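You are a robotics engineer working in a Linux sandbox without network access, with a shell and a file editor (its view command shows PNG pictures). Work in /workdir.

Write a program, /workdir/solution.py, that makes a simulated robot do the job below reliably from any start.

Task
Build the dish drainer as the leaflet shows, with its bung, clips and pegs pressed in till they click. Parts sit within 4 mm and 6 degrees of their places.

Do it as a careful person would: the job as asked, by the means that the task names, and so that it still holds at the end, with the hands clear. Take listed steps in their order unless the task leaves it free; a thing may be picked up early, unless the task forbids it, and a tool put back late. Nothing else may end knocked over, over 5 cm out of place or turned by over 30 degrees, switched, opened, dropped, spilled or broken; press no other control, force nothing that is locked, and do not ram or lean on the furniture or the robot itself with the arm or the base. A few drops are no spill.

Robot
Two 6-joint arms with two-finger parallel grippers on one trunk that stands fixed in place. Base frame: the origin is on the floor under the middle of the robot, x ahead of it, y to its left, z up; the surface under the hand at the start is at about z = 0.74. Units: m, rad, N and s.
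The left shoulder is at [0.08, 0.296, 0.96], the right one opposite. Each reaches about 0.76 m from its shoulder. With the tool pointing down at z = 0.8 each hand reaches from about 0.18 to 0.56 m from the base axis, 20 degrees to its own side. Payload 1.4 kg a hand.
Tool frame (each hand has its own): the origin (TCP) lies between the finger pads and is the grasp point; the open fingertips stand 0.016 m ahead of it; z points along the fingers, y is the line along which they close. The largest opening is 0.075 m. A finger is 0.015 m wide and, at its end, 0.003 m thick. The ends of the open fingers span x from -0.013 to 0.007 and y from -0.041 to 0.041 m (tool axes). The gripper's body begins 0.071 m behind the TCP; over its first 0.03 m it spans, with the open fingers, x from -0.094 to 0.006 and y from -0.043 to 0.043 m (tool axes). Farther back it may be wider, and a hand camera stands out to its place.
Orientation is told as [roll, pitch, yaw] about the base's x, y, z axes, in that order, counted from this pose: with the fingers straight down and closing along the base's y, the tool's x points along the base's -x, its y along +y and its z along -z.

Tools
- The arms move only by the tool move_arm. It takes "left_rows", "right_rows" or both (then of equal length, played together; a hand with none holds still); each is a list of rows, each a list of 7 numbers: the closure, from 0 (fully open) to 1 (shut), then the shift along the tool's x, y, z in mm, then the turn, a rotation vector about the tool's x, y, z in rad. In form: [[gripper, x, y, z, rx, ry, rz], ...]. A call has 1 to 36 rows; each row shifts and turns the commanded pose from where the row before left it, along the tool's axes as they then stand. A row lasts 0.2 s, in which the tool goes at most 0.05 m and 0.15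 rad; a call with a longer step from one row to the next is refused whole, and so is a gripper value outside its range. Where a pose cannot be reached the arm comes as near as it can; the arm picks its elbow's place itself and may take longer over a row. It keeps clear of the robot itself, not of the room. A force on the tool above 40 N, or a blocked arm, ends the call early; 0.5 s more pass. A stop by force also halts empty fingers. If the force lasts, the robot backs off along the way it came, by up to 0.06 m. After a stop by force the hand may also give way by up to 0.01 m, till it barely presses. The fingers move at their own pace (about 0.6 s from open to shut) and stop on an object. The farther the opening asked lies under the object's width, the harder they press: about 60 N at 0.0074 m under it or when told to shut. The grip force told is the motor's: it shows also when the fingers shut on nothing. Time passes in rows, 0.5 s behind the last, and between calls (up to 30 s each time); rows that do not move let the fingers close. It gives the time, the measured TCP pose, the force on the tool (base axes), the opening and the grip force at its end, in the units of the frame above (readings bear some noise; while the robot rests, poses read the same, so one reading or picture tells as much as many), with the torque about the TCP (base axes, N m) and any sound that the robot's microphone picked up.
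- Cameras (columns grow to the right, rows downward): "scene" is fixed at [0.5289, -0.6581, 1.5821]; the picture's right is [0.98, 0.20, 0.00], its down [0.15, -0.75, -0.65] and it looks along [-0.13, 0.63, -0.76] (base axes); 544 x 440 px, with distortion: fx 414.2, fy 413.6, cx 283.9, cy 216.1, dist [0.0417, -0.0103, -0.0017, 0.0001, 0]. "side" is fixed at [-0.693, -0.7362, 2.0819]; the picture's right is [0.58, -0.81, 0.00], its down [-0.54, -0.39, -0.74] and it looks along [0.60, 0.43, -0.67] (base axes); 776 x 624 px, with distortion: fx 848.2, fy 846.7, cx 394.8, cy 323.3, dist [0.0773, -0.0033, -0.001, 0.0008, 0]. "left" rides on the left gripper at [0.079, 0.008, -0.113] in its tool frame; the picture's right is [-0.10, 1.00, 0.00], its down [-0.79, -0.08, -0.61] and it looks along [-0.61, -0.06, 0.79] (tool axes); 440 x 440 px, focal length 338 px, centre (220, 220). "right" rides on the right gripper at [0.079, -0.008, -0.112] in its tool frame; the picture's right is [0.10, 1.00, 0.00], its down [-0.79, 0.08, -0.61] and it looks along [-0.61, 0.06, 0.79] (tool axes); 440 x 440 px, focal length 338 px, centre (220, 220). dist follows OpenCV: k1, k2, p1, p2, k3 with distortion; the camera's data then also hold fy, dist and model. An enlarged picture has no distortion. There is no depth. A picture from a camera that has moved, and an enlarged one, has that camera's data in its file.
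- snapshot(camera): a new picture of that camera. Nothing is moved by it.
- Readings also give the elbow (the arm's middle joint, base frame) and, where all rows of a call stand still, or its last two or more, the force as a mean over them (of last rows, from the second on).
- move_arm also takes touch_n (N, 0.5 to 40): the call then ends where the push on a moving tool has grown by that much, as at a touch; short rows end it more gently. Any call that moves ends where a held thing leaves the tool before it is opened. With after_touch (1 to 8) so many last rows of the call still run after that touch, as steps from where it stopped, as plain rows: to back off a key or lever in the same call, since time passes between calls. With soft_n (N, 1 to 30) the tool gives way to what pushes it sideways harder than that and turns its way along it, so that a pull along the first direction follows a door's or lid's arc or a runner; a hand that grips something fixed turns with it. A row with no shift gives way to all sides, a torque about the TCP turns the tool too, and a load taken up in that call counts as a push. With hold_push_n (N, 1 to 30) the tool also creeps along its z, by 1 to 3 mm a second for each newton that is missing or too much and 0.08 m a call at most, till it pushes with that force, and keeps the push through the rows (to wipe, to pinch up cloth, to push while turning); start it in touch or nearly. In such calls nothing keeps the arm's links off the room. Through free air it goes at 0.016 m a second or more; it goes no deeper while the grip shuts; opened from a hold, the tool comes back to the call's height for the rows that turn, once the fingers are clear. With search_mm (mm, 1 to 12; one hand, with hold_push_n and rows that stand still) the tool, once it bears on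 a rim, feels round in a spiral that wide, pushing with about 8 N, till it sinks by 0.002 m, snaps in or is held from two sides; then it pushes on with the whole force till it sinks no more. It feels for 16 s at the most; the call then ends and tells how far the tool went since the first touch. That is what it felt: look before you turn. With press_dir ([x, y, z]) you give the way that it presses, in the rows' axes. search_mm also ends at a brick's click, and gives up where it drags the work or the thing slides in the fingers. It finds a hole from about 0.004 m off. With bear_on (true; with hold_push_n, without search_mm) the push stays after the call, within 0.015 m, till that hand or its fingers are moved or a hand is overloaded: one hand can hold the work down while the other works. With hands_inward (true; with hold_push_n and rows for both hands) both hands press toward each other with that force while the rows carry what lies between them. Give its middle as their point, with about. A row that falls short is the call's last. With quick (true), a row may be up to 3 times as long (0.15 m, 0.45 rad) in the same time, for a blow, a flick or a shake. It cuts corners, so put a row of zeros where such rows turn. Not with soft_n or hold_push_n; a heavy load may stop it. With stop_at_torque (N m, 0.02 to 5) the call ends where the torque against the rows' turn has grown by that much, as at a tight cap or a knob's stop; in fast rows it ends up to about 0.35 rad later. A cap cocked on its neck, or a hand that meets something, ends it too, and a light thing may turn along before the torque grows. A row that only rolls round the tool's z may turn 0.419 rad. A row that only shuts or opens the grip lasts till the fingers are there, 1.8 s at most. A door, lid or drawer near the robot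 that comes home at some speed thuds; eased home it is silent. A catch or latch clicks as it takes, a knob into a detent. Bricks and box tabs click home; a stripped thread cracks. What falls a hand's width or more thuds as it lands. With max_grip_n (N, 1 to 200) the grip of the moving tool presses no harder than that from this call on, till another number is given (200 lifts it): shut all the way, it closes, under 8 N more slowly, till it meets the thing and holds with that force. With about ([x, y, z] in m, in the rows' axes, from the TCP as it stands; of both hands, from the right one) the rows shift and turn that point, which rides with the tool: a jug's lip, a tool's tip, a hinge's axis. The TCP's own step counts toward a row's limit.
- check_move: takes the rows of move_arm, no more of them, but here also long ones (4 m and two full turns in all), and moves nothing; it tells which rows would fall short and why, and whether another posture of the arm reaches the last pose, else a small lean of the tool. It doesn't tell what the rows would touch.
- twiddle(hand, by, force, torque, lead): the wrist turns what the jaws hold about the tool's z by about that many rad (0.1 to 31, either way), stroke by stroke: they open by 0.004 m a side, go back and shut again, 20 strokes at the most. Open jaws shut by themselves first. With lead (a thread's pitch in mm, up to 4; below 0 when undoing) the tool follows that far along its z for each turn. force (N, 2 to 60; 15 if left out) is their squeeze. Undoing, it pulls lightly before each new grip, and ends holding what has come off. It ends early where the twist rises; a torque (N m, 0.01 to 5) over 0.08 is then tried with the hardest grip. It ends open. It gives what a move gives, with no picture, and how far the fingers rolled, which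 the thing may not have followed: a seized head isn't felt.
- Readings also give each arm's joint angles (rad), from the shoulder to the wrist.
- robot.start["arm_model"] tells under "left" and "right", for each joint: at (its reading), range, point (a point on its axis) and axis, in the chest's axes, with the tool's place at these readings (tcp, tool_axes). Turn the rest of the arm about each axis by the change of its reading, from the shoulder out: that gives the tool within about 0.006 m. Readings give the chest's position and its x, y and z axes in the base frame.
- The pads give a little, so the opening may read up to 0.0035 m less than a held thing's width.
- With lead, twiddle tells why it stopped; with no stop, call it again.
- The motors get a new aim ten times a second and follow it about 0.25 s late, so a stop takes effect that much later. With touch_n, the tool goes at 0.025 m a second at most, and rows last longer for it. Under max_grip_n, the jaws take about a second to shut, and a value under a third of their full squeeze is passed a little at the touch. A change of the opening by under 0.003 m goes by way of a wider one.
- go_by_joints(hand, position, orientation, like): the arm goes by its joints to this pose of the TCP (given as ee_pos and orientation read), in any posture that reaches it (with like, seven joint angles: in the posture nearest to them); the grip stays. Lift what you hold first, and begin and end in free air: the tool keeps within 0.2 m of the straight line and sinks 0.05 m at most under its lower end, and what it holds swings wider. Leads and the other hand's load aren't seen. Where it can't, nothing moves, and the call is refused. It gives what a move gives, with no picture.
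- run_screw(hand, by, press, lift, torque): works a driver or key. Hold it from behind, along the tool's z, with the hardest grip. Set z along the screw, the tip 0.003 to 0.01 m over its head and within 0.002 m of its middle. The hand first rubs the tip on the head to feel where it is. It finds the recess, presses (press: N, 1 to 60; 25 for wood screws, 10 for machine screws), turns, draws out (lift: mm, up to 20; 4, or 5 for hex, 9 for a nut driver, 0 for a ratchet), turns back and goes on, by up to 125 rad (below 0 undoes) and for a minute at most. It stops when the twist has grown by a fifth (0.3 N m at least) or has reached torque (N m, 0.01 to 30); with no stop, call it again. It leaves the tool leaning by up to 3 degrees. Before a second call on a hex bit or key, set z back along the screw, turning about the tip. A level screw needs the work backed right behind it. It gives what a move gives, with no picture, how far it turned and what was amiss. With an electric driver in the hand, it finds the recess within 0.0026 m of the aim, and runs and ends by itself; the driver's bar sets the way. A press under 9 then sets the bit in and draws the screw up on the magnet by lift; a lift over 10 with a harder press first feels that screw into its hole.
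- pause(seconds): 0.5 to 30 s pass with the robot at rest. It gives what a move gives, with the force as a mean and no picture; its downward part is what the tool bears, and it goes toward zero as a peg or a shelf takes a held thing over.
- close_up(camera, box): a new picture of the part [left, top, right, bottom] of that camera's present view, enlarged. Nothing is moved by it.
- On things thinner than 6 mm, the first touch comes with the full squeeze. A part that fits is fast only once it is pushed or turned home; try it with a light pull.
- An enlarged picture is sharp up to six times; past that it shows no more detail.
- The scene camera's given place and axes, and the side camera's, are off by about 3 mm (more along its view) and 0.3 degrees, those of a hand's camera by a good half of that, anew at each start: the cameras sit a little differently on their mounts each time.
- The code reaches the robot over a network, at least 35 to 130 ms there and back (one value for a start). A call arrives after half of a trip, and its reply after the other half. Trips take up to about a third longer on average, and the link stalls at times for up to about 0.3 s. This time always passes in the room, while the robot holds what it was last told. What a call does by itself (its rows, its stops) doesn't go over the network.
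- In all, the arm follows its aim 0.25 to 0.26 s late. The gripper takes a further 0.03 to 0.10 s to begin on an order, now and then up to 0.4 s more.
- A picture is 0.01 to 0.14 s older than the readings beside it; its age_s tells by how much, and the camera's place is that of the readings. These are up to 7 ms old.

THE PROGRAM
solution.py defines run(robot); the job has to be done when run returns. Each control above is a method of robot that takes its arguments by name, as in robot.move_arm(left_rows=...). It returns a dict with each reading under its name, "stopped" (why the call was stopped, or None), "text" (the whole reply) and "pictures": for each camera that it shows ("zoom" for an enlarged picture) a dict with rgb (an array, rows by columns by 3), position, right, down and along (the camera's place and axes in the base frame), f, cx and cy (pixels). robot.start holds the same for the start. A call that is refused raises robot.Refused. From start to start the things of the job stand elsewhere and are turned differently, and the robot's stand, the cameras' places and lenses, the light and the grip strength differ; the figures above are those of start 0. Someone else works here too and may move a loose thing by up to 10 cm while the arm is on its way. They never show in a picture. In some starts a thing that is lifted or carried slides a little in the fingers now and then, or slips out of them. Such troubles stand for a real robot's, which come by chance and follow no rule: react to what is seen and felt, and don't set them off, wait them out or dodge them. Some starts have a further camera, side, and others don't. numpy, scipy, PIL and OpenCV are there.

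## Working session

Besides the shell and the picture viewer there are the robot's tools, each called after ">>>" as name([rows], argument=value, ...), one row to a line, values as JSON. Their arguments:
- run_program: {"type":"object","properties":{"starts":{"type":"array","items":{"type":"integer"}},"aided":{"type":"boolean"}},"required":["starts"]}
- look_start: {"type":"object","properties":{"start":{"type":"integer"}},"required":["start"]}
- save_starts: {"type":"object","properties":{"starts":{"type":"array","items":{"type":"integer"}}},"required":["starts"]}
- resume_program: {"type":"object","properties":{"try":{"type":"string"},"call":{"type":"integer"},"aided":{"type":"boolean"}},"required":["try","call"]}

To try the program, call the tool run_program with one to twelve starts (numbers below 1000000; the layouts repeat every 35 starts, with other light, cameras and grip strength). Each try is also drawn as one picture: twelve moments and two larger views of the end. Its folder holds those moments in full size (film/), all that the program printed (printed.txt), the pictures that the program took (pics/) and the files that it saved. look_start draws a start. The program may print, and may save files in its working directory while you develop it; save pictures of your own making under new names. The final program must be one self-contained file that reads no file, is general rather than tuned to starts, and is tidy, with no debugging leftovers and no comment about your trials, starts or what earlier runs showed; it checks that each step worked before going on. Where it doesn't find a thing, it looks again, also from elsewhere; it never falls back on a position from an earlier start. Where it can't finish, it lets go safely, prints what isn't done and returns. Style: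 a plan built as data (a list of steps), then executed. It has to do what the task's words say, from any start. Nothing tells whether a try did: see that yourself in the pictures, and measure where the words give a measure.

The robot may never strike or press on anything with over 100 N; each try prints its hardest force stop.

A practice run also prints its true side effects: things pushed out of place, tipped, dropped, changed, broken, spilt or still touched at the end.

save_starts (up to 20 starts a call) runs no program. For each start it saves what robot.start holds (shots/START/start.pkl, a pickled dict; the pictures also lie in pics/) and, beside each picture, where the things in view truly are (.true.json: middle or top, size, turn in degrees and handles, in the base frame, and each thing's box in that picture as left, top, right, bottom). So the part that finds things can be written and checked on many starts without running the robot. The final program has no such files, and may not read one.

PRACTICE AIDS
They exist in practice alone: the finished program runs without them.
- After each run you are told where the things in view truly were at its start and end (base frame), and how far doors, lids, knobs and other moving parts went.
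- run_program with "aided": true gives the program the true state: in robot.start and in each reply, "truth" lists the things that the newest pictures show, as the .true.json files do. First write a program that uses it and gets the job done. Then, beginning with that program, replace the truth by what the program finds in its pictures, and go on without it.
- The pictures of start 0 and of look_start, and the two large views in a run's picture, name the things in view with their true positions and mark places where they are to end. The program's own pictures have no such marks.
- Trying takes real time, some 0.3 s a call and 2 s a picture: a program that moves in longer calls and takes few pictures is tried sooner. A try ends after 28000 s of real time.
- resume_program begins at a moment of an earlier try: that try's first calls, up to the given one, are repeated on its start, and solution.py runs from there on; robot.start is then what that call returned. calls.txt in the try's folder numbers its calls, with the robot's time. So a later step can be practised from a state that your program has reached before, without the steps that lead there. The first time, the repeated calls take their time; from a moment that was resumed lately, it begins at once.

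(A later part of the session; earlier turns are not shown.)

```bash
cd /workdir; cat src/m_job.py src/l_hands.py
```

```text
# ---------------------------------------------------------------- carrying out the plan

def fetch(cell, step, later):
    """Take a part for a step. Gives the arm that then holds it, and the seat or stop that it is bound for."""
    planner = Planner(cell, step, later)
    move = planner.move() or planner.clearing() or Planner(cell, step, later, least=-MM).move() or planner.nearer()
    if not move:
        raise Stranded("no %s is within reach" % step.part)
    thing, arm = move.thing, move.take.arm
    last = move.put.tool(move.goal.place(cell)) if move.put else level(0.35, 0, TABLE_Z) @ pose(turn=FINGERS_DOWN)
    say('=====',tag(thing),arm.name,'cost %.1f'%move.cost,((move.take.grip.place@PAD)[:3,3]*1e3).round(),'lean %.0f'%(np.arccos(-move.take.tool(thing.place)[2,2])/DEG),'relay' if move.goal is not step else 'handover' if move.meeting else '')  #D
    park(cell, cell.other(arm), [move.take.tool(thing.place), move.meeting[1].tool(move.meeting[0]) if move.meeting else last])
    pick(cell, thing, move.take)
    if not move.put:
        raise Lost(thing, "held fit to be seated")
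    if move.meeting:
        hand_over(cell, *move.meeting)
        park(cell, arm, [last])
    return move.put.arm, move.goal


def advance(cell, step, later):
    """Bring a part to a step's seat, or to where the other hand can take it on."""
    arm, goal, cell.attempt = next((arm for arm in cell.arms if arm.held), None), step, None
    if arm:
        check_hold(cell, arm)
        park(cell, cell.other(arm), [Placing(cell, arm, step).tool(0)])
    else:
        arm, goal = fetch(cell, step, later)
    thing = arm.held
    put(cell, arm, goal)
    if goal is step:
        step.thing, thing.fitted = thing, True


def set_aside(cell, arm):
    """Put down what an arm holds: in a free place of its own if it can, else flat on the table."""
    thing, unseen = arm.held, []
    for stop in free_places(cell, thing) + (free_patches(cell, thing)[::4] if thing.kind.stands else []):
        try:
            if stop.stand not in unseen:
                return put(cell, arm, stop)
        except Lost as lost:
            unseen.append(lost.thing)
        except Trouble:
            pass
        if thing in unseen or not arm.held:
            break
    if arm.held and not arm.empty:
        lay_down(cell, arm)
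    arm.held, thing.known = None, False


def lay_down(cell, arm):
    """Lower what an arm holds onto a free patch of the table till it touches, and let go."""
    thing, space, found = arm.held, Space(cell, arm), []
    hang = arm.hand.place[2, 3] - thing.corners[:, 2].min()
    for rank, stop in enumerate(free_patches(cell, thing)):
        step = np.r_[(stop.place(cell)[:3, 3] - thing.middle)[:2], space.floor + hang + 0.03 - arm.hand.place[2, 3]]
        tools = np.array([shifted(arm.hand.place, step + Z * rise) for rise in (0, 0.05, -0.05)])
        postures, room = arm.hand.joints_for(tools)
        if room.min() > 0.05:
            gap = space.gaps(thing.shape, (shifted(tools[0], -Z * 0.025) @ thing.local)[None], 0.05, tips=1.0)[0]
            found.append((gap + space.clearance(postures[:2], arm.gap, 0.03).min() - 0.4 * MM * rank, postures[1]))
    if found:
        travel(cell, arm, max(found, key=lambda patch: patch[0])[1])
    arm.shift(-Z * (arm.hand.place[2, 3] - TABLE_Z), pace=5 * MM, touch_n=6)
    arm.set_gap(min(arm.gap + 0.02, arm.OPEN))
    thing.hand_to(cell.table)


def withdraw(cell, lost=None):
    """Get both hands empty and out of the way."""
    for arm in cell.arms:
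        if arm.held and arm.empty:
            arm.held.hand_to(cell.table)
            arm.held.known, arm.held = False, None
        elif arm.held is lost and lost:
            lay_down(cell, arm)
            arm.held = None
        elif arm.held:
            set_aside(cell, arm)
    if lost:
        lost.known = False
    for arm in cell.arms:
        park(cell, arm)


def recover(cell, trouble, part):
    """Clear the hands, and look anew at whatever the trouble puts in doubt."""
    lost = getattr(trouble, "thing", None)
    if lost and not lost.kind.grips:
        for arm in cell.arms:
            park(cell, arm)
        if follow_fixtures(cell) and any(arm.held and arm.held.kind.name == part for arm in cell.arms):
            return
        lost = None
    withdraw(cell, lost)
    if isinstance(trouble, Stranded):
        recheck(cell, part)
    take_stock(cell, part)
    if isinstance(trouble, Jammed):
        trouble.arm.hand.forget(0.5)
        calibrate(cell, trouble.arm)


def carry_out(cell, step, later):
    """Do one step, trying again after a mishap."""
    pending, count = None, 0
    for _ in range(14):
        try:
            if pending:
                recover(cell, pending, step.part)
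            pending = None
            advance(cell, step, later)
        except Trouble as trouble:
            say('TROUBLE',trouble); checkpoint(cell,'trouble')  #D
            pending, count = trouble, count + 1
            cell.mishaps += [cell.attempt] if cell.attempt else []
            if count > 6:
                raise
        checkpoint(cell,'done')  #D
        if step.thing:
            return
    raise Trouble("the %s does not get to its seat" % step.part)


def build(cell, plan):
    for number, step in enumerate(plan):
        if not step.thing:
            carry_out(cell, step, plan[number + 1:])
            close_catches(cell, plan)
    withdraw(cell)
    straighten(cell, plan)
    close_catches(cell, plan)


def run(robot):
    cell, plan = Cell(robot), leaflet()
    try:
        survey(cell)
        build(cell, plan)
    except Trouble as trouble:
        cell.faults.append(str(trouble))
    try:
        withdraw(cell)
    except Trouble as trouble:
        cell.faults.append("the hands are not clear: %s" % trouble)
    cell.faults += ["%s not fitted" % step.part for step in plan if not step.thing]
    print("Not done: %s." % "; ".join(cell.faults) if cell.faults else "The dish drainer is built.")

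# ---------------------------------------------------------------- taking things and putting them in place

class Lost(Trouble):
    """A thing is not where it was believed to be."""

    def __init__(self, thing, where):
        super().__init__("the %s is not %s" % (thing.kind.name, where))
        self.thing = thing


class Jammed(Trouble):
    """A part has missed its seat time after time."""

    def __init__(self, arm):
        super().__init__("the %s does not go in" % arm.held.kind.name)
        self.arm = arm


class Stranded(Trouble):
    """No way is seen to take a part to its seat."""


class Slid(Trouble):
    """A part is still held, but not as before."""


def posture(arm, tool):
    postures, room = arm.hand.joints_for(tool[None])
    if room[0] < 0.01:
        raise Trouble("out of the %s arm's reach" % arm.name)
    return postures[0]


def grasp(cell, thing, hold):
    """Close the fingers on a thing, looking at it on the way."""
    arm, grip, planned = hold.arm, hold.grip, thing.middle
    cell.attempt = arm, hold.tool(thing.place)
    arm.set_gap(hold.opening)
    travel(cell, arm, posture(arm, hold.tool(thing.place, Access.HOVER)))
    thing.loosen(thing.looseness(1.5, 1))
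    if not cell.look(arm.camera, [thing], tries=3):
        raise Lost(thing, "where it was")
    if np.linalg.norm(thing.middle - planned) > 9 * MM and not hold.aloft:
        raise Trouble("the %s has to be taken another way" % thing.kind.name)
    tool = hold.tool(thing.place)
    tips = min(apply(place, shape.corners)[:, 2].min() for shape, place in arm.gripper(tool, hold.opening)[:2])
    short = max(0, cell.table.place[2, 3] - tips) / -hold.way(tool)[2]
    arm.settle(hold.tool(thing.place, 28 * MM), hold.way(tool))
    for _ in range(3):
        arm.glide(hold.tool(thing.place, short), pace=8 * MM, kept=0.8, learn=0.5)
        cell.look(arm.camera, [thing], tries=3)
        say('at grip',tw(difference(arm.hand.place,hold.tool(thing.place,short))),'short %.1f'%(short*1e3))  #D
        if distance(arm.hand.place, hold.tool(thing.place, short)) < (1.3 if short else 2.5) * MM:
            break
    if short > MM or thing.corners[:, 2].max() < tips + 4 * MM:  # the fingers have to get right down, and can once nearly shut
        arm.set_gap(grip.width + 5 * MM)
        arm.push(-Z * 1.5, hold.tool(thing.place), 5)
    arm.set_gap(0)
    say('closed gap %.1f'%(arm.gap*1e3),arm.reply[arm.name+'_grasp_force'],tw(difference(arm.hand.place,hold.tool(thing.place))))  #D
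    if not -4.5 * MM < arm.gap - grip.width < 2 * MM + grip.width * abs(grip.skew) / 2:
        arm.set_gap(hold.opening)
        raise Lost(thing, "gripped")
    tool = nudged(grip.place, difference(hold.tool(thing.place), arm.hand.place) * [1, 0, 1, 0, 1, 0])
    thing.reset(arm.hand, inverse(tool), np.zeros((6, 6)))
    thing.pinned = thing.kind.axis is Y or any(grip is other for other in thing.kind.grips)
    unsure = 6 if thing.pinned else 3 + 0.6 * abs(grip.skew) / DEG
    thing.loosen(thing.looseness(np.array([1.5, 5, 1.5]), np.array([unsure, 1.5 if thing.pinned else 4, unsure])))
    arm.held, arm.grip, arm.dropped = thing, grip, False


def check_hold(cell, arm):
    """Measure how a part lies in the fingers, in which it may have slid or turned."""
    thing, before = arm.held, arm.held.local
    if arm.empty or not (cell.look(arm.camera, [thing], tries=3)
                         or any(cell.refind(camera, thing, 9, 14) for camera in (arm.camera, *cell.cameras))):
        raise Lost(thing, "in the hand")
    if distance(before, thing.local) > 5 * MM or angle(before, thing.local) > 5 * DEG:
        if any(cell.refind(camera, thing, 9, 7, margin=0.2) for camera in cell.cameras):
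            cell.look(arm.camera, [thing])
    say('in hand',tw(difference(arm.grip.place,inverse(arm.held.local))),'gap %.1f'%(arm.gap*1e3))  #D


def pick(cell, thing, hold):
    """Take a thing and lift it clear of what it stood in."""
    grasp(cell, thing, hold)
    hold.arm.shift(Z * (thing.kind.sunk + 20 * MM), pace=8 * MM, learn=0)
    check_hold(cell, hold.arm)


def hand_over(cell, place, give, take):
    giver, thing = give.arm, give.arm.held
    travel(cell, giver, posture(giver, give.tool(place)))
    check_hold(cell, giver)
    grasp(cell, thing, replace(take, twin=inverse(give.twin) @ take.twin))
    giver.set_gap(give.opening)
    giver.held = None
    giver.shift(-giver.hand.place[:3, 2] * Access.HOVER, pace=10 * MM)
    thing.loosen(thing.looseness(1, 1))
    check_hold(cell, take.arm)


class Placing:
    """Puts the part that an arm holds into a step's seat."""

    def __init__(self, cell, arm, step):
        self.cell, self.arm, self.step, self.thing, self.kind = cell, arm, step, arm.held, arm.held.kind
        grip = replace(arm.grip, place=inverse(self.thing.local))
        space = Space(cell, arm, [cell.other(arm)], least=-MM)
        self.hold = Access(space, self.kind, step.place(cell), [grip], seat=not step.on_table).hold(0)
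        if not self.hold:
            raise Trouble("no way to seat the %s as it is held" % self.kind.name)

    def st(self,n): say(n,tw(self.misfit),'F',self.arm.force)  #D

    def tool(self, height, twist=np.zeros(6)):
        """The tool's pose with the part above its seat, and shifted and tilted by a twist."""
        return nudged(self.step.place(self.cell), twist + np.r_[Z * height, 0, 0, 0]) @ self.hold.twin @ inverse(self.thing.local)

    @property
    def misfit(self):
        """How far the part is off its seat: a twist in the seat's axes."""
        return difference(self.step.place(self.cell), self.thing.place @ inverse(self.hold.twin))

    def watch(self, sure=0.45 * MM):
        """Measure the part and what is to carry it, with one camera after another till both are known well enough."""
        cell, step, thing, seen = self.cell, self.step, self.thing, []
        points = np.vstack([thing.corners, apply(step.place(cell), thing.shape.frame)])
        points = np.vstack([points + d * 0.04 for d in (X, -X, Y, -Y)])
        witnesses = [] if step.on_table else list(dict.fromkeys([step.stand or cell.tray, *step.carriers(cell)]))
        if self.arm.held:
            thing.loosen(thing.looseness(0.5, 0.6))
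        for camera in (self.arm.camera, *cell.cameras):
            seen += cell.look(camera, witnesses + [thing], points)
            doubt = max(np.diag(cell.belief.doubt(thing, carrier)[1])[:2].max() for carrier in step.carriers(cell))
            placed = step.on_table or any(witness in seen for witness in witnesses)
            if thing in seen and placed and (np.sqrt(doubt) < sure or step.on_table or camera is not self.arm.camera):
                break
        if not placed:
            raise Lost(witnesses[0], "where it was")
        return thing in seen

    def line_up(self, twist, within):
        """Bring the part to just above its seat, judged by the cameras."""
        dip = abs(twist[[4, 3]]) @ self.kind.shape.high[:2]
        for attempt in range(4):
            self.arm.settle(self.tool(self.step.depth + 5 * MM + max(dip, 2 * MM), twist), -Z)
            if not self.watch():
                check_hold(self.cell, self.arm)
                raise Slid("the %s has moved in the fingers" % self.kind.name)
            self.st('line up')  #D
            if abs(self.misfit - twist)[:2].max() < within + 0.2 * MM * attempt:
                break

    @property
    def caught(self):
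        """Whether the part has dipped far enough into its seat."""
        return self.misfit[2] < self.step.depth - self.kind.bite

    def lower(self, height):
        self.arm.shift(-Z * (self.arm.hand.pose_at(self.arm.goal) - self.tool(height))[2, 3], pace=4 * MM, kept=0.9, learn=0)

    def drop_in(self):
        self.line_up(np.zeros(6), 3 * MM if self.step.on_table or self.step.stand is self.cell.tray else 0.7 * MM)
        if self.step.depth > 15 * MM:
            self.lower(self.step.depth - self.kind.bite - 6 * MM)
            if not self.caught:
                return
        self.lower(0)
        self.arm.push(-Z * 4)

    def slant_in(self):
        """Let one edge dip in first, draw it against the seat's wall, and right the part there."""
        arm, kind, depth, (ways, twists) = self.arm, self.kind, self.step.depth, zip(*self.kind.slants())
        postures, room = arm.hand.joints_for(np.array([self.tool(depth, twist) for twist in twists]))
        clear = Space(self.cell, arm).clearance(postures, arm.gap, 8 * MM)
        outward = np.sign(np.array(ways)[:, 1] * self.step.hosts[0].seat[1, 3]) if kind.straddles else 0
        best = np.argmax(np.minimum(room / 0.15, clear / (8 * MM)) * (1 + 0.4 * outward) + 0.01 * room)
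        twist, draw = twists[best], self.step.place(self.cell)[:3, :3] @ ways[best] * kind.draw
        self.line_up(twist, 1.0 * MM)
        arm.glide(self.tool(depth - MM, twist), pace=3 * MM, kept=0.9, learn=0)
        arm.push(-Z * 2)
        self.st('rest')  #D
        arm.push(draw - Z * 2, self.tool(depth - MM, twist * [0, 0, 0, 1, 1, 1]), 5)
        self.st('drawn')  #D
        arm.push(0.75 * draw - Z * (0 if kind.straddles else 3), self.tool(depth - kind.bite), 6)
        self.st('righted')  #D
        if kind.straddles:
            if outward[best] < 0:
                arm.push(-0.75 * draw, rows=8)
            self.set_upright(depth - kind.bite)
        if depth > 30 * MM:
            arm.push(-Z * 3, rows=6)
            self.st('eased')  #D
            if not self.caught:
                return
        arm.push(-Z * 4, self.tool(0, self.upright), 4 + int(depth / (6 * MM)))

    @property
    def upright(self):
        """The twist from a clip's seat to where that seat is when its side does not lean."""
        return difference(self.step.place(self.cell), self.step.plumb(self.cell)) * [0, 1, 0, 1, 0, 0] * self.kind.straddles

    def set_upright(self, height):
        """With a clip's legs astride a side, bring that side upright: a leaning one jams the rods."""
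        self.arm.push(np.zeros(3), self.tool(height, self.upright), 5)
        for attempt in range(3):
            self.arm.hand.moved(self.arm.hand.q, 0.3)
            self.cell.sway(1)
            self.watch(sure=1)
            self.st('upright'); say(tw(self.misfit-self.upright))  #D
            if (abs(self.misfit - self.upright)[:2] < np.array([0.7, 1.0]) * MM).all():
                break
            self.arm.glide(self.tool(height, self.upright), pace=3 * MM, kept=0.9, learn=0.5)

    def seat(self):
        """Gives whether the part has gone home."""
        arm, step, robot = self.arm, self.step, self.cell.robot
        self.cell.attempt = arm, self.tool(0)
        travel(self.cell, arm, posture(arm, self.tool(step.depth + 20 * MM)))
        robot.clicked, tight = False, (self.kind.straddles or self.kind.name == "divider") and not step.stand
        for attempt in range(4):
            self.thing.loosen(self.thing.looseness(0.3, 0.3))
            self.watch(sure=0)
            checkpoint(self.cell,'lined up')  #D
            self.slant_in() if tight or (attempt and not step.on_table) else self.drop_in()
            self.st('down')  #D
            for force in (8, 12, 16, 21, 27) if step.clicks else ():
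                if robot.clicked or abs(self.misfit[:2]).max() > 7 * MM or (force > 8 and self.misfit[2] > max(step.depth - 4 * MM, 4.5 * MM)):
                    break
                arm.push(-Z * force)
                self.st('push %d'%force)  #D
            sunk = self.misfit[2] < 3.5 * MM
            arm.push(-Z * 1.5, rows=4)
            self.cell.sway(0.5 * bool(step.hosts))
            if robot.clicked if step.clicks else sunk and self.looks_home():
                return True
            arm.shift(Z * max(4 * MM, step.depth + 12 * MM - self.misfit[2]), pace=6 * MM, learn=0)
            self.thing.loosen(self.thing.looseness(1, 2))
            check_hold(self.cell, arm)
        return False

    @property
    def off(self):
        """How far the worse end of the part is from its place, at the seat's mouth: sideways, and above it."""
        foot = self.kind.foot + Z * max(0, self.step.depth - 21 * MM)
        ends = apply(inverse(self.step.place(self.cell)) @ self.thing.place @ inverse(self.hold.twin), foot) - foot
        return np.linalg.norm(ends[:, :2], axis=1).max(), ends[:, 2].max()

    def looks_home(self):
        """Whether the cameras agree with the arm that the part is down, for it may have given way in the fingers."""
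        self.thing.loosen(self.thing.looseness(0.7, 1.5))
        self.arm.hand.moved(self.arm.hand.q, 0.5)
        seen = self.watch(sure=0.6 * MM)
        self.st('home? %s %.1f %.1f'%(seen,self.off[0]*1e3,self.off[1]*1e3))  #D
        return self.step.on_table or not seen or (self.off[0] < (7 if self.step.stand else 3.5) * MM and self.off[1] < 3 * MM)

    def let_go(self):
        """Gives whether the part then sits in its seat."""
        cell, arm, thing, step = self.cell, self.arm, self.thing, self.step
        carrier = step.carriers(cell)[0]
        arm.set_gap(min(self.hold.opening, arm.grip.width + 11 * MM))
        arm.held = None
        thing.reset(carrier, inverse(carrier.place) @ step.place(cell) @ self.hold.twin, np.zeros((6, 6)))
        arm.shift(-self.hold.way(arm.hand.place) * Access.HOVER, pace=8 * MM, learn=0)
        thing.fitted = step.clicks and cell.robot.clicked
        thing.loosen(thing.looseness(*(0.4, 0.4) if thing.fitted else (2, 2)))
        seen = self.watch(sure=0) or thing.fitted or any(cell.refind(camera, thing, 7, 8) for camera in (*cell.cameras, arm.camera))
        self.st('left %s %.1f %.1f'%(seen,self.off[0]*1e3,self.off[1]*1e3))  #D
        seated = thing.fitted or step.stand or max(self.off) < 4 * MM
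        thing.rename(inverse(self.hold.twin))
        if len(step.hosts) > 1:
            thing.hand_to(cell.tray)
        if not seen:
            raise Lost(thing, "where it was put")
        return seated


def put(cell, arm, step):
    """Seat what an arm holds, and let go of it."""
    for _ in range(3):
        try:
            placing = Placing(cell, arm, step)
            home = placing.seat()
            break
        except Slid:
            home = False
    if not home:
        raise Jammed(arm)
    if not placing.let_go():
        raise Trouble("the %s is not in its seat" % step.part)
    if not step.stand:
        play = spread(np.array([0.5, 1.5 if step.part == "rod" else 0.4, 0.4]), np.array([1, 0.2, 0.3]))
        carrier = step.carriers(cell)[0]
        cell.belief.learn(placing.thing, carrier, inverse(carrier.place) @ step.place(cell), np.linalg.inv(play))
```

```bash
cd /workdir; cat src/k_plan.py src/k_rmoves.py src/l_mcheck.py
```

```text
# ---------------------------------------------------------------- the plan

@dataclass(eq=False)
class Step:
    part: str
    seat: np.ndarray  # where the part belongs, in the axes of what carries it
    hosts: tuple = ()  # the steps whose parts carry it; without any, the tray does
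    clicks: bool = False
    thing: Thing = None
    stand: Frame = None  # the table or a fixture, for a part that is only set down
    sunk: float = None  # how deep it sits there, if not as deep as in its own seat

    @property
    def on_table(self):
        return self.stand is not None and not isinstance(self.stand, Thing)

    @property
    def depth(self):
        return 0.0 if self.on_table else self.sunk or KINDS[self.part].sunk

    def carriers(self, cell):
        return [self.stand] if self.stand else [step.thing for step in self.hosts] or [cell.tray]

    def plumb(self, cell):
        """The seat's pose with each part under it exactly in its own seat."""
        return (self.hosts[0].plumb(cell) if self.hosts else self.carriers(cell)[0].place) @ self.seat

    def place(self, cell):
        places = [thing.place @ self.seat for thing in self.carriers(cell)]
        if len(places) == 1:
            return places[0]
        along = unit(places[1][:3, 3] - places[0][:3, 3])
        across = unit(np.cross(along, Z))
        return pose((places[0][:3, 3] + places[1][:3, 3]) / 2, np.c_[across, along, np.cross(across, along)])


def leaflet():
    """The steps in the order that the leaflet shows."""
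    sides = tuple(Step("side", at_mm(0, y, FLOOR)) for y in (-SLOT_Y, SLOT_Y))
    pot = Step("pot", at_mm(0, POCKET_Y, FLOOR))
    return [
        Step("bung", at_mm(DRAIN_X, 0, FLOOR), clicks=True),
        *sides[::-1],
        *(Step("rod", at_mm(x, 0, LOW_BED + 5), sides) for x in LOW_NOTCHES),
        *(Step("long clip", at_mm(np.mean(LOW_NOTCHES), 0, LOW_TOP - CLIP_LEG), (side,), clicks=True) for side in sides),
        *(Step("rod", at_mm(x, 0, HIGH_BED + 5), sides) for x in HIGH_NOTCHES),
        *(Step("handle clip", at_mm(np.mean(HIGH_NOTCHES), 0, HIGH_TOP - CLIP_LEG), (side,), clicks=True) for side in sides),
        *(Step("peg", at_mm(x, SOCKET_Y, SOCKET_TOP - PEG_SHANK), clicks=True) for x in SOCKET_XS),
        pot,
        Step("divider", at_mm(0, 0, 3), (pot,)),
    ]

# ---------------------------------------------------------------- choosing the next move for a step

@dataclass
class Move:
    cost: float
    thing: Thing
    take: Hold
    put: Hold
    goal: Step
    meeting: tuple = ()  # where the part changes hands on the way: its pose, the giver's hold and the taker's


def free_patches(cell, thing):
    """Steps that would stand a part on the table, those best within reach of both hands first."""
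    kind, table = thing.kind, cell.table.place
    period = 180 if kind.axis is Y else 360 / len(kind.twins)
    spots = [level(x, y, 0, yaw) @ kind.rests[0] for x in np.arange(max(cell.extent[0, 0] + 0.05, 0.23), 0.6, 0.03)
             for y in np.arange(-0.5, 0.55, 0.035) for yaw in np.arange(0, period, 30) * DEG]
    places = table @ np.array(spots)
    gaps = Space(cell, cell.arms[0], [thing, *cell.arms]).gaps(kind.shape, places, 0.05, tips=1.0)
    corners = apply(places, kind.shape.frame)[..., :2]
    on_table = ((corners > cell.extent[0] + 0.03) & (corners < cell.extent[1] - 0.03)).all((1, 2))
    far = np.max([np.linalg.norm(places[:, :3, 3] - arm.kinematics.base, axis=1) for arm in cell.arms], 0)
    order = [i for i in np.argsort(np.maximum(far, 0.47) - 4 * gaps) if gaps[i] > 0.015 and on_table[i]]
    return [Step(kind.name, spots[i], stand=cell.table) for i in order[:10] + order[10::len(order) // 60 + 1]]


def free_places(cell, thing):
    """Steps that would put a part back in the holder or the cradle, or the divider between two rods like a plate."""
    others = [other for other in cell.things if other.kind is thing.kind and other is not thing]
    racked = [("divider", cell.tray, at_mm(np.mean(LOW_NOTCHES[2:]), y, FLOOR)) for y in (0, -35, 35)]
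    depths = {cell.holder: 15 * MM, cell.tray: 44 * MM}
    return [Step(name, local, stand=fixture, sunk=depths.get(fixture)) for name, fixture, local in stocked(cell) + racked * all(t.fitted for t in cell.stock["rod"])
            if name == thing.kind.name and fixture.known
            and all(thing.shape.distance(apply(inverse(fixture.place @ local) @ other.place, other.shape.skin), 0.02).min() > 0.012
                    for other in others)]


class Planner:
    """Finds the easiest way to get one of a step's parts to its seat: at once, by way of a stop, or from hand to hand."""

    EASY = 4.5
    RACKED = 6.0  # what it costs to stand a part between the rods, where it leans as it likes

    def __init__(self, cell, step, later, only=None, least=2 * MM):
        self.cell, self.step, self.later, self.kind = cell, step, later, KINDS[step.part]
        self.spaces = {arm: Space(cell, arm, [cell.other(arm)], least=least) for arm in cell.arms}
        self.seat = {arm: Access(self.spaces[arm], self.kind, step.place(cell), seat=not step.on_table) for arm in cell.arms}
        loose = [thing for thing in cell.stock[step.part] if thing.known and not thing.fitted]
        astray = [thing for thing in loose if cell.over_tray(thing.place)]
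        self.sources = [(thing, arm, Access(self.spaces[arm], self.kind, thing.place))
                        for thing in ([only] if only else astray or loose) for arm in cell.arms]
        self.sources.sort(key=lambda source: source[2].bounds.min())
        self.best, self.stops = None, {}

    @property
    def bound(self):
        return self.best.cost if self.best else 60.0

    def move(self):
        for thing, arm, here in self.sources:
            found = cheapest(here, self.seat[arm], under=self.bound)
            if found:
                self.best = Move(found[0], thing, *found[1:], self.step)
        last_leg = min((found[0] for found in map(cheapest, self.seat.values()) if found), default=np.inf)
        for way, effort in ((self.set_down, 2.5), (self.hand_over, 4.0), (self.fish_out, 4.0), (self.right_up, 4.0)):
            for thing, arm, here in self.sources:
                if self.bound > max(self.EASY, effort + last_leg + 2):
                    way(thing, arm, here, effort)
        return self.best

    def clearing(self):
        """A move that sets aside another part which is in the way."""
        cell = self.cell
        for wanted in dict.fromkeys(source[0] for source in self.sources):
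            near = [t for t in cell.things if t.kind.grips and not t.fitted and t is not wanted and distance(t.place, wanted.place) < 0.25]
            for thing in sorted(near, key=lambda t: np.linalg.norm(t.corners - wanted.middle, axis=1).min()):
                thing.known = False
                helps = Planner(cell, self.step, self.later, wanted).move()
                thing.known = True
                if helps:
                    planner = Planner(cell, Step(thing.kind.name, inverse(cell.table.place) @ thing.place, stand=cell.table), [], thing)
                    planner.stops[thing] = [stop for stop in planner.stops_for(thing) if distance(stop.place(cell), wanted.place) > 0.27]
                    for source in planner.sources:
                        planner.set_down(*source, 0)
                    if planner.best:
                        return planner.best
        return None

    def stops_for(self, thing):
        if thing not in self.stops:
            spare_seats = [replace(step) for step in self.later if step.part == self.step.part == "side"]
            self.stops[thing] = spare_seats or free_places(self.cell, thing) + (free_patches(self.cell, thing) if self.kind.stands else [])
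        return self.stops[thing]

    def fish_out(self, thing, arm, _, effort):
        if self.kind.rough:
            self.set_down(thing, arm, Access(self.spaces[arm], self.kind, thing.place, self.kind.rough), effort)

    def fallen(self, thing, arm):
        """The best ways for an arm to take a part that has fallen over."""
        return thing.place[2, 2] < 0.7 and self.kind.prone and Access(self.spaces[arm], self.kind, thing.place, self.kind.prone).best(16)

    def right_up(self, thing, arm, _, effort):
        """Pass a fallen part to the other hand, half way to upright."""
        here = self.fallen(thing, arm)
        if here:
            up = unit(Z + thing.place[2, :3] + 0.2 * X * (thing.place[2, 2] < -0.9))
            self.hand_over(thing, arm, here, effort, rot(unit(np.cross(up, Z)) * np.arccos(up[2])))

    def nearer(self):
        """A move that only takes up a fallen part, to lay it where both hands can get at it."""
        found = [(cheapest(here), thing) for thing, arm, _ in self.sources if (here := self.fallen(thing, arm))]
        return min((Move(cost, thing, hold, None, None) for (cost, hold), thing in found), key=lambda move: move.cost, default=None)

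    def set_down(self, thing, arm, here, effort):
        here = here.best(12)
        start = here and cheapest(here)
        if not start or effort + start[0] + 2 > self.bound:
            return
        for count, stop in enumerate(self.stops_for(thing)):
            if count > 14 and self.bound < effort + start[0] + 8:
                break
            place, toll = stop.place(self.cell), effort + self.RACKED * (stop.stand is self.cell.tray)
            first = cheapest(here, Access(self.spaces[arm], self.kind, place, here.grips), under=self.bound - toll - 1.5)
            for taker in self.cell.arms if first else ():
                second = cheapest(Access(self.spaces[taker], self.kind, place), self.seat[taker], under=self.bound - toll - first[0])
                if second:
                    self.best = Move(toll + first[0] + second[0], thing, *first[1:], stop)

    def hand_over(self, thing, arm, here, effort, turn=np.eye(3)):
        other, kind = self.cell.other(arm), self.kind
        there = self.seat[other]
        ends = [cheapest(access) for access in (here, there)]
        if not all(ends) or effort + ends[0][0] + ends[1][0] + 1 > self.bound:
            return
        for access in (here, there):
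            for g in np.flatnonzero(np.isfinite(access.bounds)):
                access.hold(g)
        taking, putting = ([grip.cost for grip in access.grips] + access.bounds for access in (here, there))
        stations = [level(x, y, 0.95, yaw) @ pose(turn=turn) for x in (0.3, 0.38) for y in (-0.06, 0.06) for yaw in np.arange(0, 360, 30) * DEG]
        meetings = [[Access(access.space, kind, place, access.grips, aloft=True) for access in (here, there)] for place in stations]
        costs = np.array([(taking + give.bounds / 2)[:, None] + putting + take.bounds / 2 for give, take in meetings])
        tries = {}
        for index in np.argsort(costs, axis=None):
            m, g, h = np.unravel_index(index, costs.shape)
            if effort + costs[m, g, h] + 0.5 > self.bound:
                break
            (give, take), first, second = meetings[m], here.grips[g], there.grips[h]
            s, t = give.costs[g].argmin(), take.costs[h].argmin()
            if (g, s, h, t) not in tries:
                tries[g, s, h, t] = 5 * grippers_clear(kind.twins[s] @ first.place, kind.twins[t] @ second.place, first.width, second.width)
            if not tries[g, s, h, t]:
                continue
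            tries[g, s, h, t] -= 1
            bodies = [a.body(a.hand.joints_for(tool)[0], grip.width) for a, tool, grip in ((arm, give.tools[g, s], first), (other, take.tools[h, t], second))]
            holds = [access.check(i, j, Space(self.cell, a, self.cell.arms, body))
                     for access, i, j, a, body in ((give, g, s, arm, bodies[1]), (take, h, t, other, bodies[0]))]
            cost = all(holds) and effort + taking[g] + putting[h] + (holds[0].cost + holds[1].cost) / 2
            if cost and cost < self.bound:
                self.best = Move(cost, thing, here.hold(g), there.hold(h), self.step, (stations[m], *holds))


def grippers_clear(first, second, *widths):
    """Whether two grippers at these poses keep far enough from each other."""
    points = np.vstack([apply(place, shape.skin[::3]) for shape, place in Arm.gripper(second, widths[1])])
    return all(shape.distance(apply(inverse(place), points), 0.012).min() > 7 * MM + spare
               for (shape, place), spare in zip(Arm.gripper(first, widths[0] + 11 * MM), Space.SPARE))

# ---------------------------------------------------------------- checking the finished work

def astray(cell, step):
    """How far the middle of a fitted part is from its place on the tray, in the seat's axes."""
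    middle = step.thing.shape.middle[None]
    return (apply(inverse(step.plumb(cell)) @ step.thing.place, middle) - middle)[0]


def lean(cell, step):
    """Measure how far a handle stands beside its place because the side under it leans."""
    side = step.hosts[0].thing
    cell.sway(1)
    for camera in cell.cameras:
        cell.look(camera, [cell.tray, side, step.thing], np.vstack([side.corners, step.thing.corners]))
    say('lean',(astray(cell,step)*1e3).round(1))  #D
    return astray(cell, step)[1]


def reach_for(cell, thing, grips):
    """Bring open fingers round a fitted part. Gives the hold."""
    found = [cheapest(Access(Space(cell, arm, [cell.other(arm)]), thing.kind, thing.place, grips)) for arm in cell.arms]
    if not any(found):
        raise Trouble("the %s is out of reach" % thing.kind.name)
    hold = min(filter(None, found), key=lambda option: option[0])[1]
    arm = hold.arm
    park(cell, cell.other(arm), [hold.tool(thing.place)])
    arm.set_gap(hold.opening)
    travel(cell, arm, posture(arm, hold.tool(thing.place, Access.HOVER)))
    cell.look(arm.camera, [cell.tray, thing], tries=3)
    arm.settle(hold.tool(thing.place, 28 * MM), hold.way(arm.hand.place))
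    arm.glide(hold.tool(thing.place), pace=8 * MM, kept=0.8, learn=0.5)
    return hold


def leave(hold):
    hold.arm.set_gap(hold.grip.width + 11 * MM)
    hold.arm.shift(-hold.way(hold.arm.hand.place) * Access.HOVER, pace=8 * MM, learn=0)


def true_up(cell, step):
    """Take a handle lightly between the fingers and set its side upright."""
    hold = reach_for(cell, step.thing, [grip for grip in step.thing.kind.rough if not grip.skew])
    hold.arm.set_gap(hold.grip.width)
    for _ in range(4):
        off = lean(cell, step)
        if abs(off) < 0.7 * MM:
            break
        hold.arm.shift(-cell.tray.place[:3, 1] * off, pace=2 * MM, kept=0.8, learn=0)
    leave(hold)
    park(cell, hold.arm)


def press_again(cell, step):
    """Take hold of a part where it sits, and press it down till it clicks."""
    hold = reach_for(cell, step.thing, step.thing.kind.grips)
    cell.robot.clicked = False
    hold.arm.set_gap(0)
    for force in (5, 9, 14):
        if not cell.robot.clicked:
            hold.arm.push(-Z * force)
    hold.arm.push(-Z * 1.5, rows=4)
    leave(hold)


def close_catches(cell, plan):
    """If a catch has been heard to give, press the parts near that spot home again."""
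    robot, clicked = cell.robot, [step for step in plan if step.clicks and step.thing]
    if robot.catches >= len(clicked):
        return
    clicked.sort(key=lambda step: np.linalg.norm(step.thing.corners[:, None] - robot.popped_at, axis=2).min())
    for step in clicked[:4]:
        with suppress(Trouble):
            say('press again',tag(step.thing))  #D
            press_again(cell, step)
        if robot.catches >= len(clicked):
            return
    robot.catches = len(clicked)
    cell.faults.append("a catch may have come open")


def straighten(cell, plan):
    """The sides have play in their slots, and stay as they were last pushed."""
    handles = [step for step in plan if step.part == "handle clip" and step.thing]
    for _ in range(6):
        worst = max(handles, key=lambda step: abs(lean(cell, step)), default=None)
        if not worst or abs(astray(cell, worst)[1]) < 1.6 * MM:
            return
        true_up(cell, worst)
```

```bash
cd /workdir; cat src/d_wfind.py src/j_grasp.py; ls runs | tail -30; cat dev/drop.py dev/full.py
```

```text
# ---------------------------------------------------------------- looking for things by colour and silhouette

def ground(view, logs, bare):
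    """The table's colour round each pixel, glare and shade included: a median over the pixels that should show it."""
    cells = np.maximum(view.size * (view.place[2, 3] - TABLE_Z) / max(-view.place[2, 2], 0.5) / view.f / (7 * MM), 9).astype(int)
    small, share = (cv2.resize(image, tuple(cells), interpolation=cv2.INTER_AREA) for image in (logs, bare))
    small[share < 0.8] = np.inf
    windows = sliding_window_view(np.pad(small, ((5, 5), (5, 5), (0, 0)), constant_values=np.inf), (11, 11), (0, 1))
    ranked = np.sort(windows.reshape(*small.shape, -1), -1)
    middle = np.take_along_axis(ranked, np.isfinite(ranked).sum(-1, keepdims=True) // 2, -1)[..., 0]
    return cv2.resize(np.where(np.isfinite(middle), middle, np.median(logs)), tuple(view.size))


def colour_maps(view, bare=None):
    """For each material, how well each pixel suits it (0 to 1), judged against the table's colour."""
    logs = np.log(cv2.GaussianBlur(view.image, (0, 0), 0.9) + 8)

    def features(colour):
        red, green, blue = np.moveaxis(colour, -1, 0)
        return green - (red + blue) / 2, red - blue, (red + green + blue) / 3

    def above(value, limit, width):
        return (0.5 + 0.5 * np.tanh((value - limit) / width)).astype(np.float32)

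    tint, warmth, light = features(logs)
    greenish = (tint > 0.07) & (abs(warmth - 0.1) < 0.22) & (light > 3.8)
    table = np.median(logs[greenish], 0) if greenish.mean() > 0.02 else np.median(light) + np.array([0.01, 0.07, -0.08])
    bleached = 0.55 * np.maximum(light - 5, 0)  # the warmth that bright light takes from wood
    tint, warmth, light = features(logs - table)
    blue = above(-warmth, 0.4, 0.12)
    green = above(tint - 0.16 * np.maximum(warmth - 0.05, 0), -0.06, 0.025) * (1 - blue)
    green *= above(light, -1.0, 0.15)
    black = above(-light, 0.15, 0.15) * above(-warmth, -0.25, 0.08) * (1 - blue) * (1 - green)
    wood = above(warmth + bleached, 0.2, 0.07) * (1 - green)
    grey = (1 - green) * (1 - blue) * above(-warmth, -0.3, 0.08)
    maps = {"table": green, "blue": blue, "black": black, "wood": wood, "steel": grey,
            "brown": wood * above(-light, 0.3, 0.25), "plastic": grey * above(light, -0.7, 0.2)}
    if bare is not None:  # shadows are greener than the table round them, and thin things less green, even if they shine
        tint, _, light = features(logs - ground(view, logs, bare))
        thin = above(np.maximum(-0.15 * light, 0.05 * light) - tint, 0.04, 0.02) * (1 - blue)
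        maps.update({name: np.where(bare > 0, thin * above(-warmth, -0.5, 0.08), maps[name]) for name in ("steel", "black")})
        maps["brown"] = np.where(bare > 0, np.maximum(thin * above(warmth, 0.15, 0.07), maps["brown"]), maps["brown"])
    return maps


def silhouette(scene, to_pixels, size, material=None):
    """The pixels that a scene of (shape, pose) covers; `to_pixels` projects points."""
    mask = np.zeros(size[::-1], np.uint8)
    for shape, place in scene:
        for solid in (solid for solid in shape.solids if material in (None, solid.material)):
            spots = to_pixels(apply(place, solid.corners))
            hull = cv2.convexHull(np.rint(np.clip(spots - 0.5, -2e4, 2e4) * 8).astype(np.int32))
            cv2.fillConvexPoly(mask, hull, 1, shift=3)
    return mask


class Search:
    """A picture laid flat on a level plane, in which a shape's silhouette is sought."""

    def __init__(self, view, suits, middle, half, height, step):
        """`suits` runs from -1 (not its colour) through 0 (hidden) to 1."""
        self.eye, self.height, self.step = view.place[:3, 3], height, step
        self.corner, self.size = np.array(middle[:2]) - half, np.rint(2 * np.ones(2) * half / step).astype(int)
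        cells = np.stack(np.meshgrid(*map(np.arange, self.size)), -1) + 0.5
        points = np.dstack([self.corner + cells * step, np.full(self.size[::-1], height)])
        spots = (view.project(apply(inverse(view.place), points)) - 0.5).astype(np.float32)
        self.flat = cv2.remap(suits, spots[..., 0], spots[..., 1], cv2.INTER_LINEAR, borderValue=0)

    def _to_cells(self, points):
        share = (self.eye[2] - self.height) / np.maximum(self.eye[2] - points[:, 2:], 0.02)
        return (self.eye[:2] + (points[:, :2] - self.eye[:2]) * share - self.corner) / self.step

    def best(self, shape, places, reach, rim):
        """Slide each pose by up to `reach` each way; gives the best (score, pose) of each, a perfect score being 1."""
        slide, ring = int(reach / self.step) + 1, max(2, round(rim / self.step))
        found = []
        for place in places:
            spots = self._to_cells(apply(place, shape.corners))
            low = np.floor(spots.min(0)).astype(int) - ring - 1
            size = np.ceil(spots.max(0)).astype(int) + ring + 1 - low
            if size.max() > 400:
                continue
            patch = cv2.getRectSubPix(self.flat, tuple((size + 2 * slide).tolist()), tuple(low + (size - 1) / 2))
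            inside = silhouette([(shape, place)], lambda points: self._to_cells(points) - low, size)
            around = cv2.dilate(inside, np.ones((2 * ring + 1,) * 2)) - inside
            pattern = (0.6 * inside / inside.sum() - 0.4 * around / around.sum()).astype(np.float32)
            _, score, _, at = cv2.minMaxLoc(cv2.matchTemplate(patch, pattern, cv2.TM_CCORR))
            found.append((score, shifted(place, np.r_[(np.array(at) - slide) * self.step, 0])))
        return found

    def spots(self, pitch, least_area):
        """Middles of the squares that hold enough of the colour."""
        cells = max(1, round(pitch / self.step))
        area = cv2.boxFilter((self.flat > 0.2).astype(np.float32), -1, (cells * 3 // 2,) * 2, normalize=False)
        rows, columns = np.nonzero(area[cells // 2::cells, cells // 2::cells] * self.step ** 2 > least_area)
        return self.corner + (np.c_[columns, rows] * cells + cells // 2) * self.step

# ---------------------------------------------------------------- choosing how to take hold

@dataclass
class Hold:
    arm: Arm
    grip: Grip
    twin: np.ndarray
    aloft: bool
    opening: float = 0.0
    cost: float = 0.0

    def tool(self, place, back=0.0):
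        """The tool's pose for a thing at this pose, or some way back along the open fingers' way in."""
        tool = place @ self.twin @ self.grip.place
        return shifted(tool, -back * self.way(tool)) if back else tool

    def way(self, tool):
        return tool[:3, 2] if self.aloft else unit(-Z + tool[:3, 1] * tool[2, 1])


class Access:
    """The ways in which one arm can hold a kind of thing at one pose, and come and go."""

    HOVER = 45 * MM

    def __init__(self, space, kind, place, grips=None, aloft=False, seat=False):
        self.seat, self.least = seat, 6 * MM if aloft else space.least
        self.slanted = [nudged(shifted(place, Z * kind.sunk), twist) for _, twist in kind.slants()] * (seat and kind.straddles)
        self.space, self.kind, self.place, self.grips, self.aloft = space, kind, place, grips or kind.grips, aloft
        self.tools = place @ kind.twins @ np.array([grip.place for grip in self.grips])[:, None]
        self.rise, tools = 0.0 if aloft else max(kind.sunk + 20 * MM, self.HOVER), self.tools.reshape(-1, 4, 4)
        usable = (tools[:, 2, 2] < -0.2) & (abs(tools[:, 2, 1]) < 0.85)
        room = np.zeros(len(tools))
        if usable.any():
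            room[usable] = np.minimum(*(space.arm.hand.joints_for(shifted(tools[usable], Z * z))[1] for z in (-5 * MM, self.rise)))
        costs = 1.5 * (1 + tools[:, 2, 2]) + 3 * tools[:, 2, 1] ** 2 + (0.2 / np.maximum(room, 0.01)) ** 2
        sight = unit((inverse(tools @ space.arm.camera.local) @ place @ np.r_[Z * kind.sunk, 1])[:, :3])
        costs += (np.maximum(np.arccos(sight[:, 2]) - 25 * DEG, 0) / (11 * DEG)) ** 2 * seat
        for tool in space.mishaps:
            costs += 4 * np.exp(-(distance(tools, tool) / (15 * MM)) ** 2 - (angle(tools, tool) / (15 * DEG)) ** 2)
        self.costs = np.where(room > 0.04 + 15 * space.least, costs, np.inf).reshape(len(self.grips), -1)
        self.bounds, self.holds = self.costs.min(1), {}

    def hold(self, g):
        """The cheapest hold with one of the grips that keeps clear of everything, or None."""
        if g not in self.holds:
            best = None
            for t in np.argsort(self.costs[g])[:14]:
                if self.costs[g, t] + 0.3 < (best.cost if best else np.inf):
                    best = min(filter(None, (self.check(g, t), best)), key=lambda hold: hold.cost, default=None)
            self.holds[g], self.bounds[g] = best, best.cost if best else np.inf
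        return self.holds[g]

    def best(self, count):
        """The same access with only a few grips, the cheapest that work here."""
        own = np.array([grip.cost for grip in self.grips])
        order = (g for g in np.argsort(own + self.bounds) if np.isfinite(self.bounds[g]) and self.hold(g))
        grips = [self.grips[g] for g in itertools.islice(order, count)]
        return grips and Access(self.space, self.kind, self.place, grips)

    def check(self, g, t, space=None):
        hold, space, least = Hold(self.space.arm, self.grips[g], self.kind.twins[t], self.aloft), space or self.space, self.least
        tools = [hold.tool(self.place, back) for back in (0, 12 * MM, 28 * MM, self.HOVER)]
        postures, room = hold.arm.hand.joints_for(np.array(tools + [shifted(tools[0], Z * self.rise)]))
        found, holding = [], postures[:1]
        if self.slanted:
            tilted, spare = hold.arm.hand.joints_for(hold.tool(np.array(self.slanted)))
            room, holding = np.r_[room, spare + 0.02], np.r_[holding, tilted]
        for spare in (10 * MM, 5.5 * MM) if room.min() > 0.025 + 12 * self.space.least else ():
            opening = hold.grip.width + 2 * spare
            tips = 1.5 * MM + spare * abs(tools[0][2, 1])
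            clear = space.clearance(postures, opening, least + 10 * MM, least=least, tips=tips).min()
            if self.seat and clear > least:
                clear = min(clear, space.clearance(holding, hold.grip.width, least + 10 * MM, tips=tips).min())
            clear += 2 * MM - least
            if clear > 2 * MM:
                found.append(replace(hold, opening=opening, cost=self.costs[g, t] + (3 * MM / clear) ** 2 + (2.5 * MM / spare) ** 2))
            if clear > 7 * MM or clear < -6 * MM:
                break
        return min(found, key=lambda hold: hold.cost, default=None)


def cheapest(*accesses, under=np.inf):
    """One grip that suits all these accesses: its cost and the hold for each, or None."""
    own, best = np.array([grip.cost for grip in accesses[0].grips]), None
    for g in np.argsort(own + sum(access.bounds for access in accesses)):
        holds = [access.hold(g) for access in accesses if own[g] + sum(a.bounds[g] for a in accesses) + 0.3 < under]
        if len(holds) == len(accesses) and all(holds) and own[g] + sum(hold.cost for hold in holds) < under:
            under = own[g] + sum(hold.cost for hold in holds)
            best = (under, *holds)
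    return best
034_start9
035_start14
035_start22
035_start24
035_start25
035_start26
035_start27
035_start28
035_start29
035_start3
035_start30
035_start31
035_start32
036_start59
037_start14
037_start25
037_start40
037_start42
037_start44
037_start46
037_start52
037_start54
037_start57
037_start61
037_start64
037_start66
038_start14
038_start25
038_start52
038_start57
"""drop tests: fetch a part, let it fall on purpose (practice only), and recover"""
import sys; sys.path.insert(0,'/workdir/dev')
from devrun import *
def body(cell):
    PL=plan(cell); survey(cell); rng=np.random.default_rng(int(abs(cell.robot.start['left_ee_pos'][0])*1e5)); STATE['cap']=1100
    by=lambda n:[s for s in PL if s.part==n]
    todo=[by('peg')[1],by('side')[0],by('side')[1],by('long clip')[0],by('handle clip')[1],by('pot')[0],by('divider')[0]]
    drops=[todo[0],todo[3],todo[4],todo[6]]+([todo[2]] if rng.random()<.4 else [])
    put0=G['put']
    def put_(cell,arm,step):
        if step in drops:
            drops.remove(step); p=Placing(cell,arm,step); h=step.depth+rng.uniform(.02,.06)
            off=np.r_[rng.normal(0,.03,2),0]+(X*-.13 if step.part in('side','divider') else 0)
            q,room=arm.hand.joints_for(shifted(p.tool(h),off)[None])
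            try: travel(cell,arm,q[0] if room[0]>.05 else posture(arm,p.tool(h)))
            except Trouble: pass
            say('DROP',tag(arm.held)); arm.set_gap(.04); arm.shift(Z*.04,pace=.02); arm.set_gap(0); arm.dropped=True
            raise Lost(arm.held,'in the hand')
        return put0(cell,arm,step)
    G['put']=put_
    for s in todo:
        if any(not h.thing for h in s.hosts): continue
        try: carry_out(cell,s,[]); say('DONE',s.part)
        except Trouble as e:
            say('GAVE UP',s.part,e); checkpoint(cell,'gave up'); withdraw(cell)
run=wrap(body)
import sys; sys.path.insert(0,'/workdir/dev')
from devrun import *
@wrap
def run(cell): job(cell)
```

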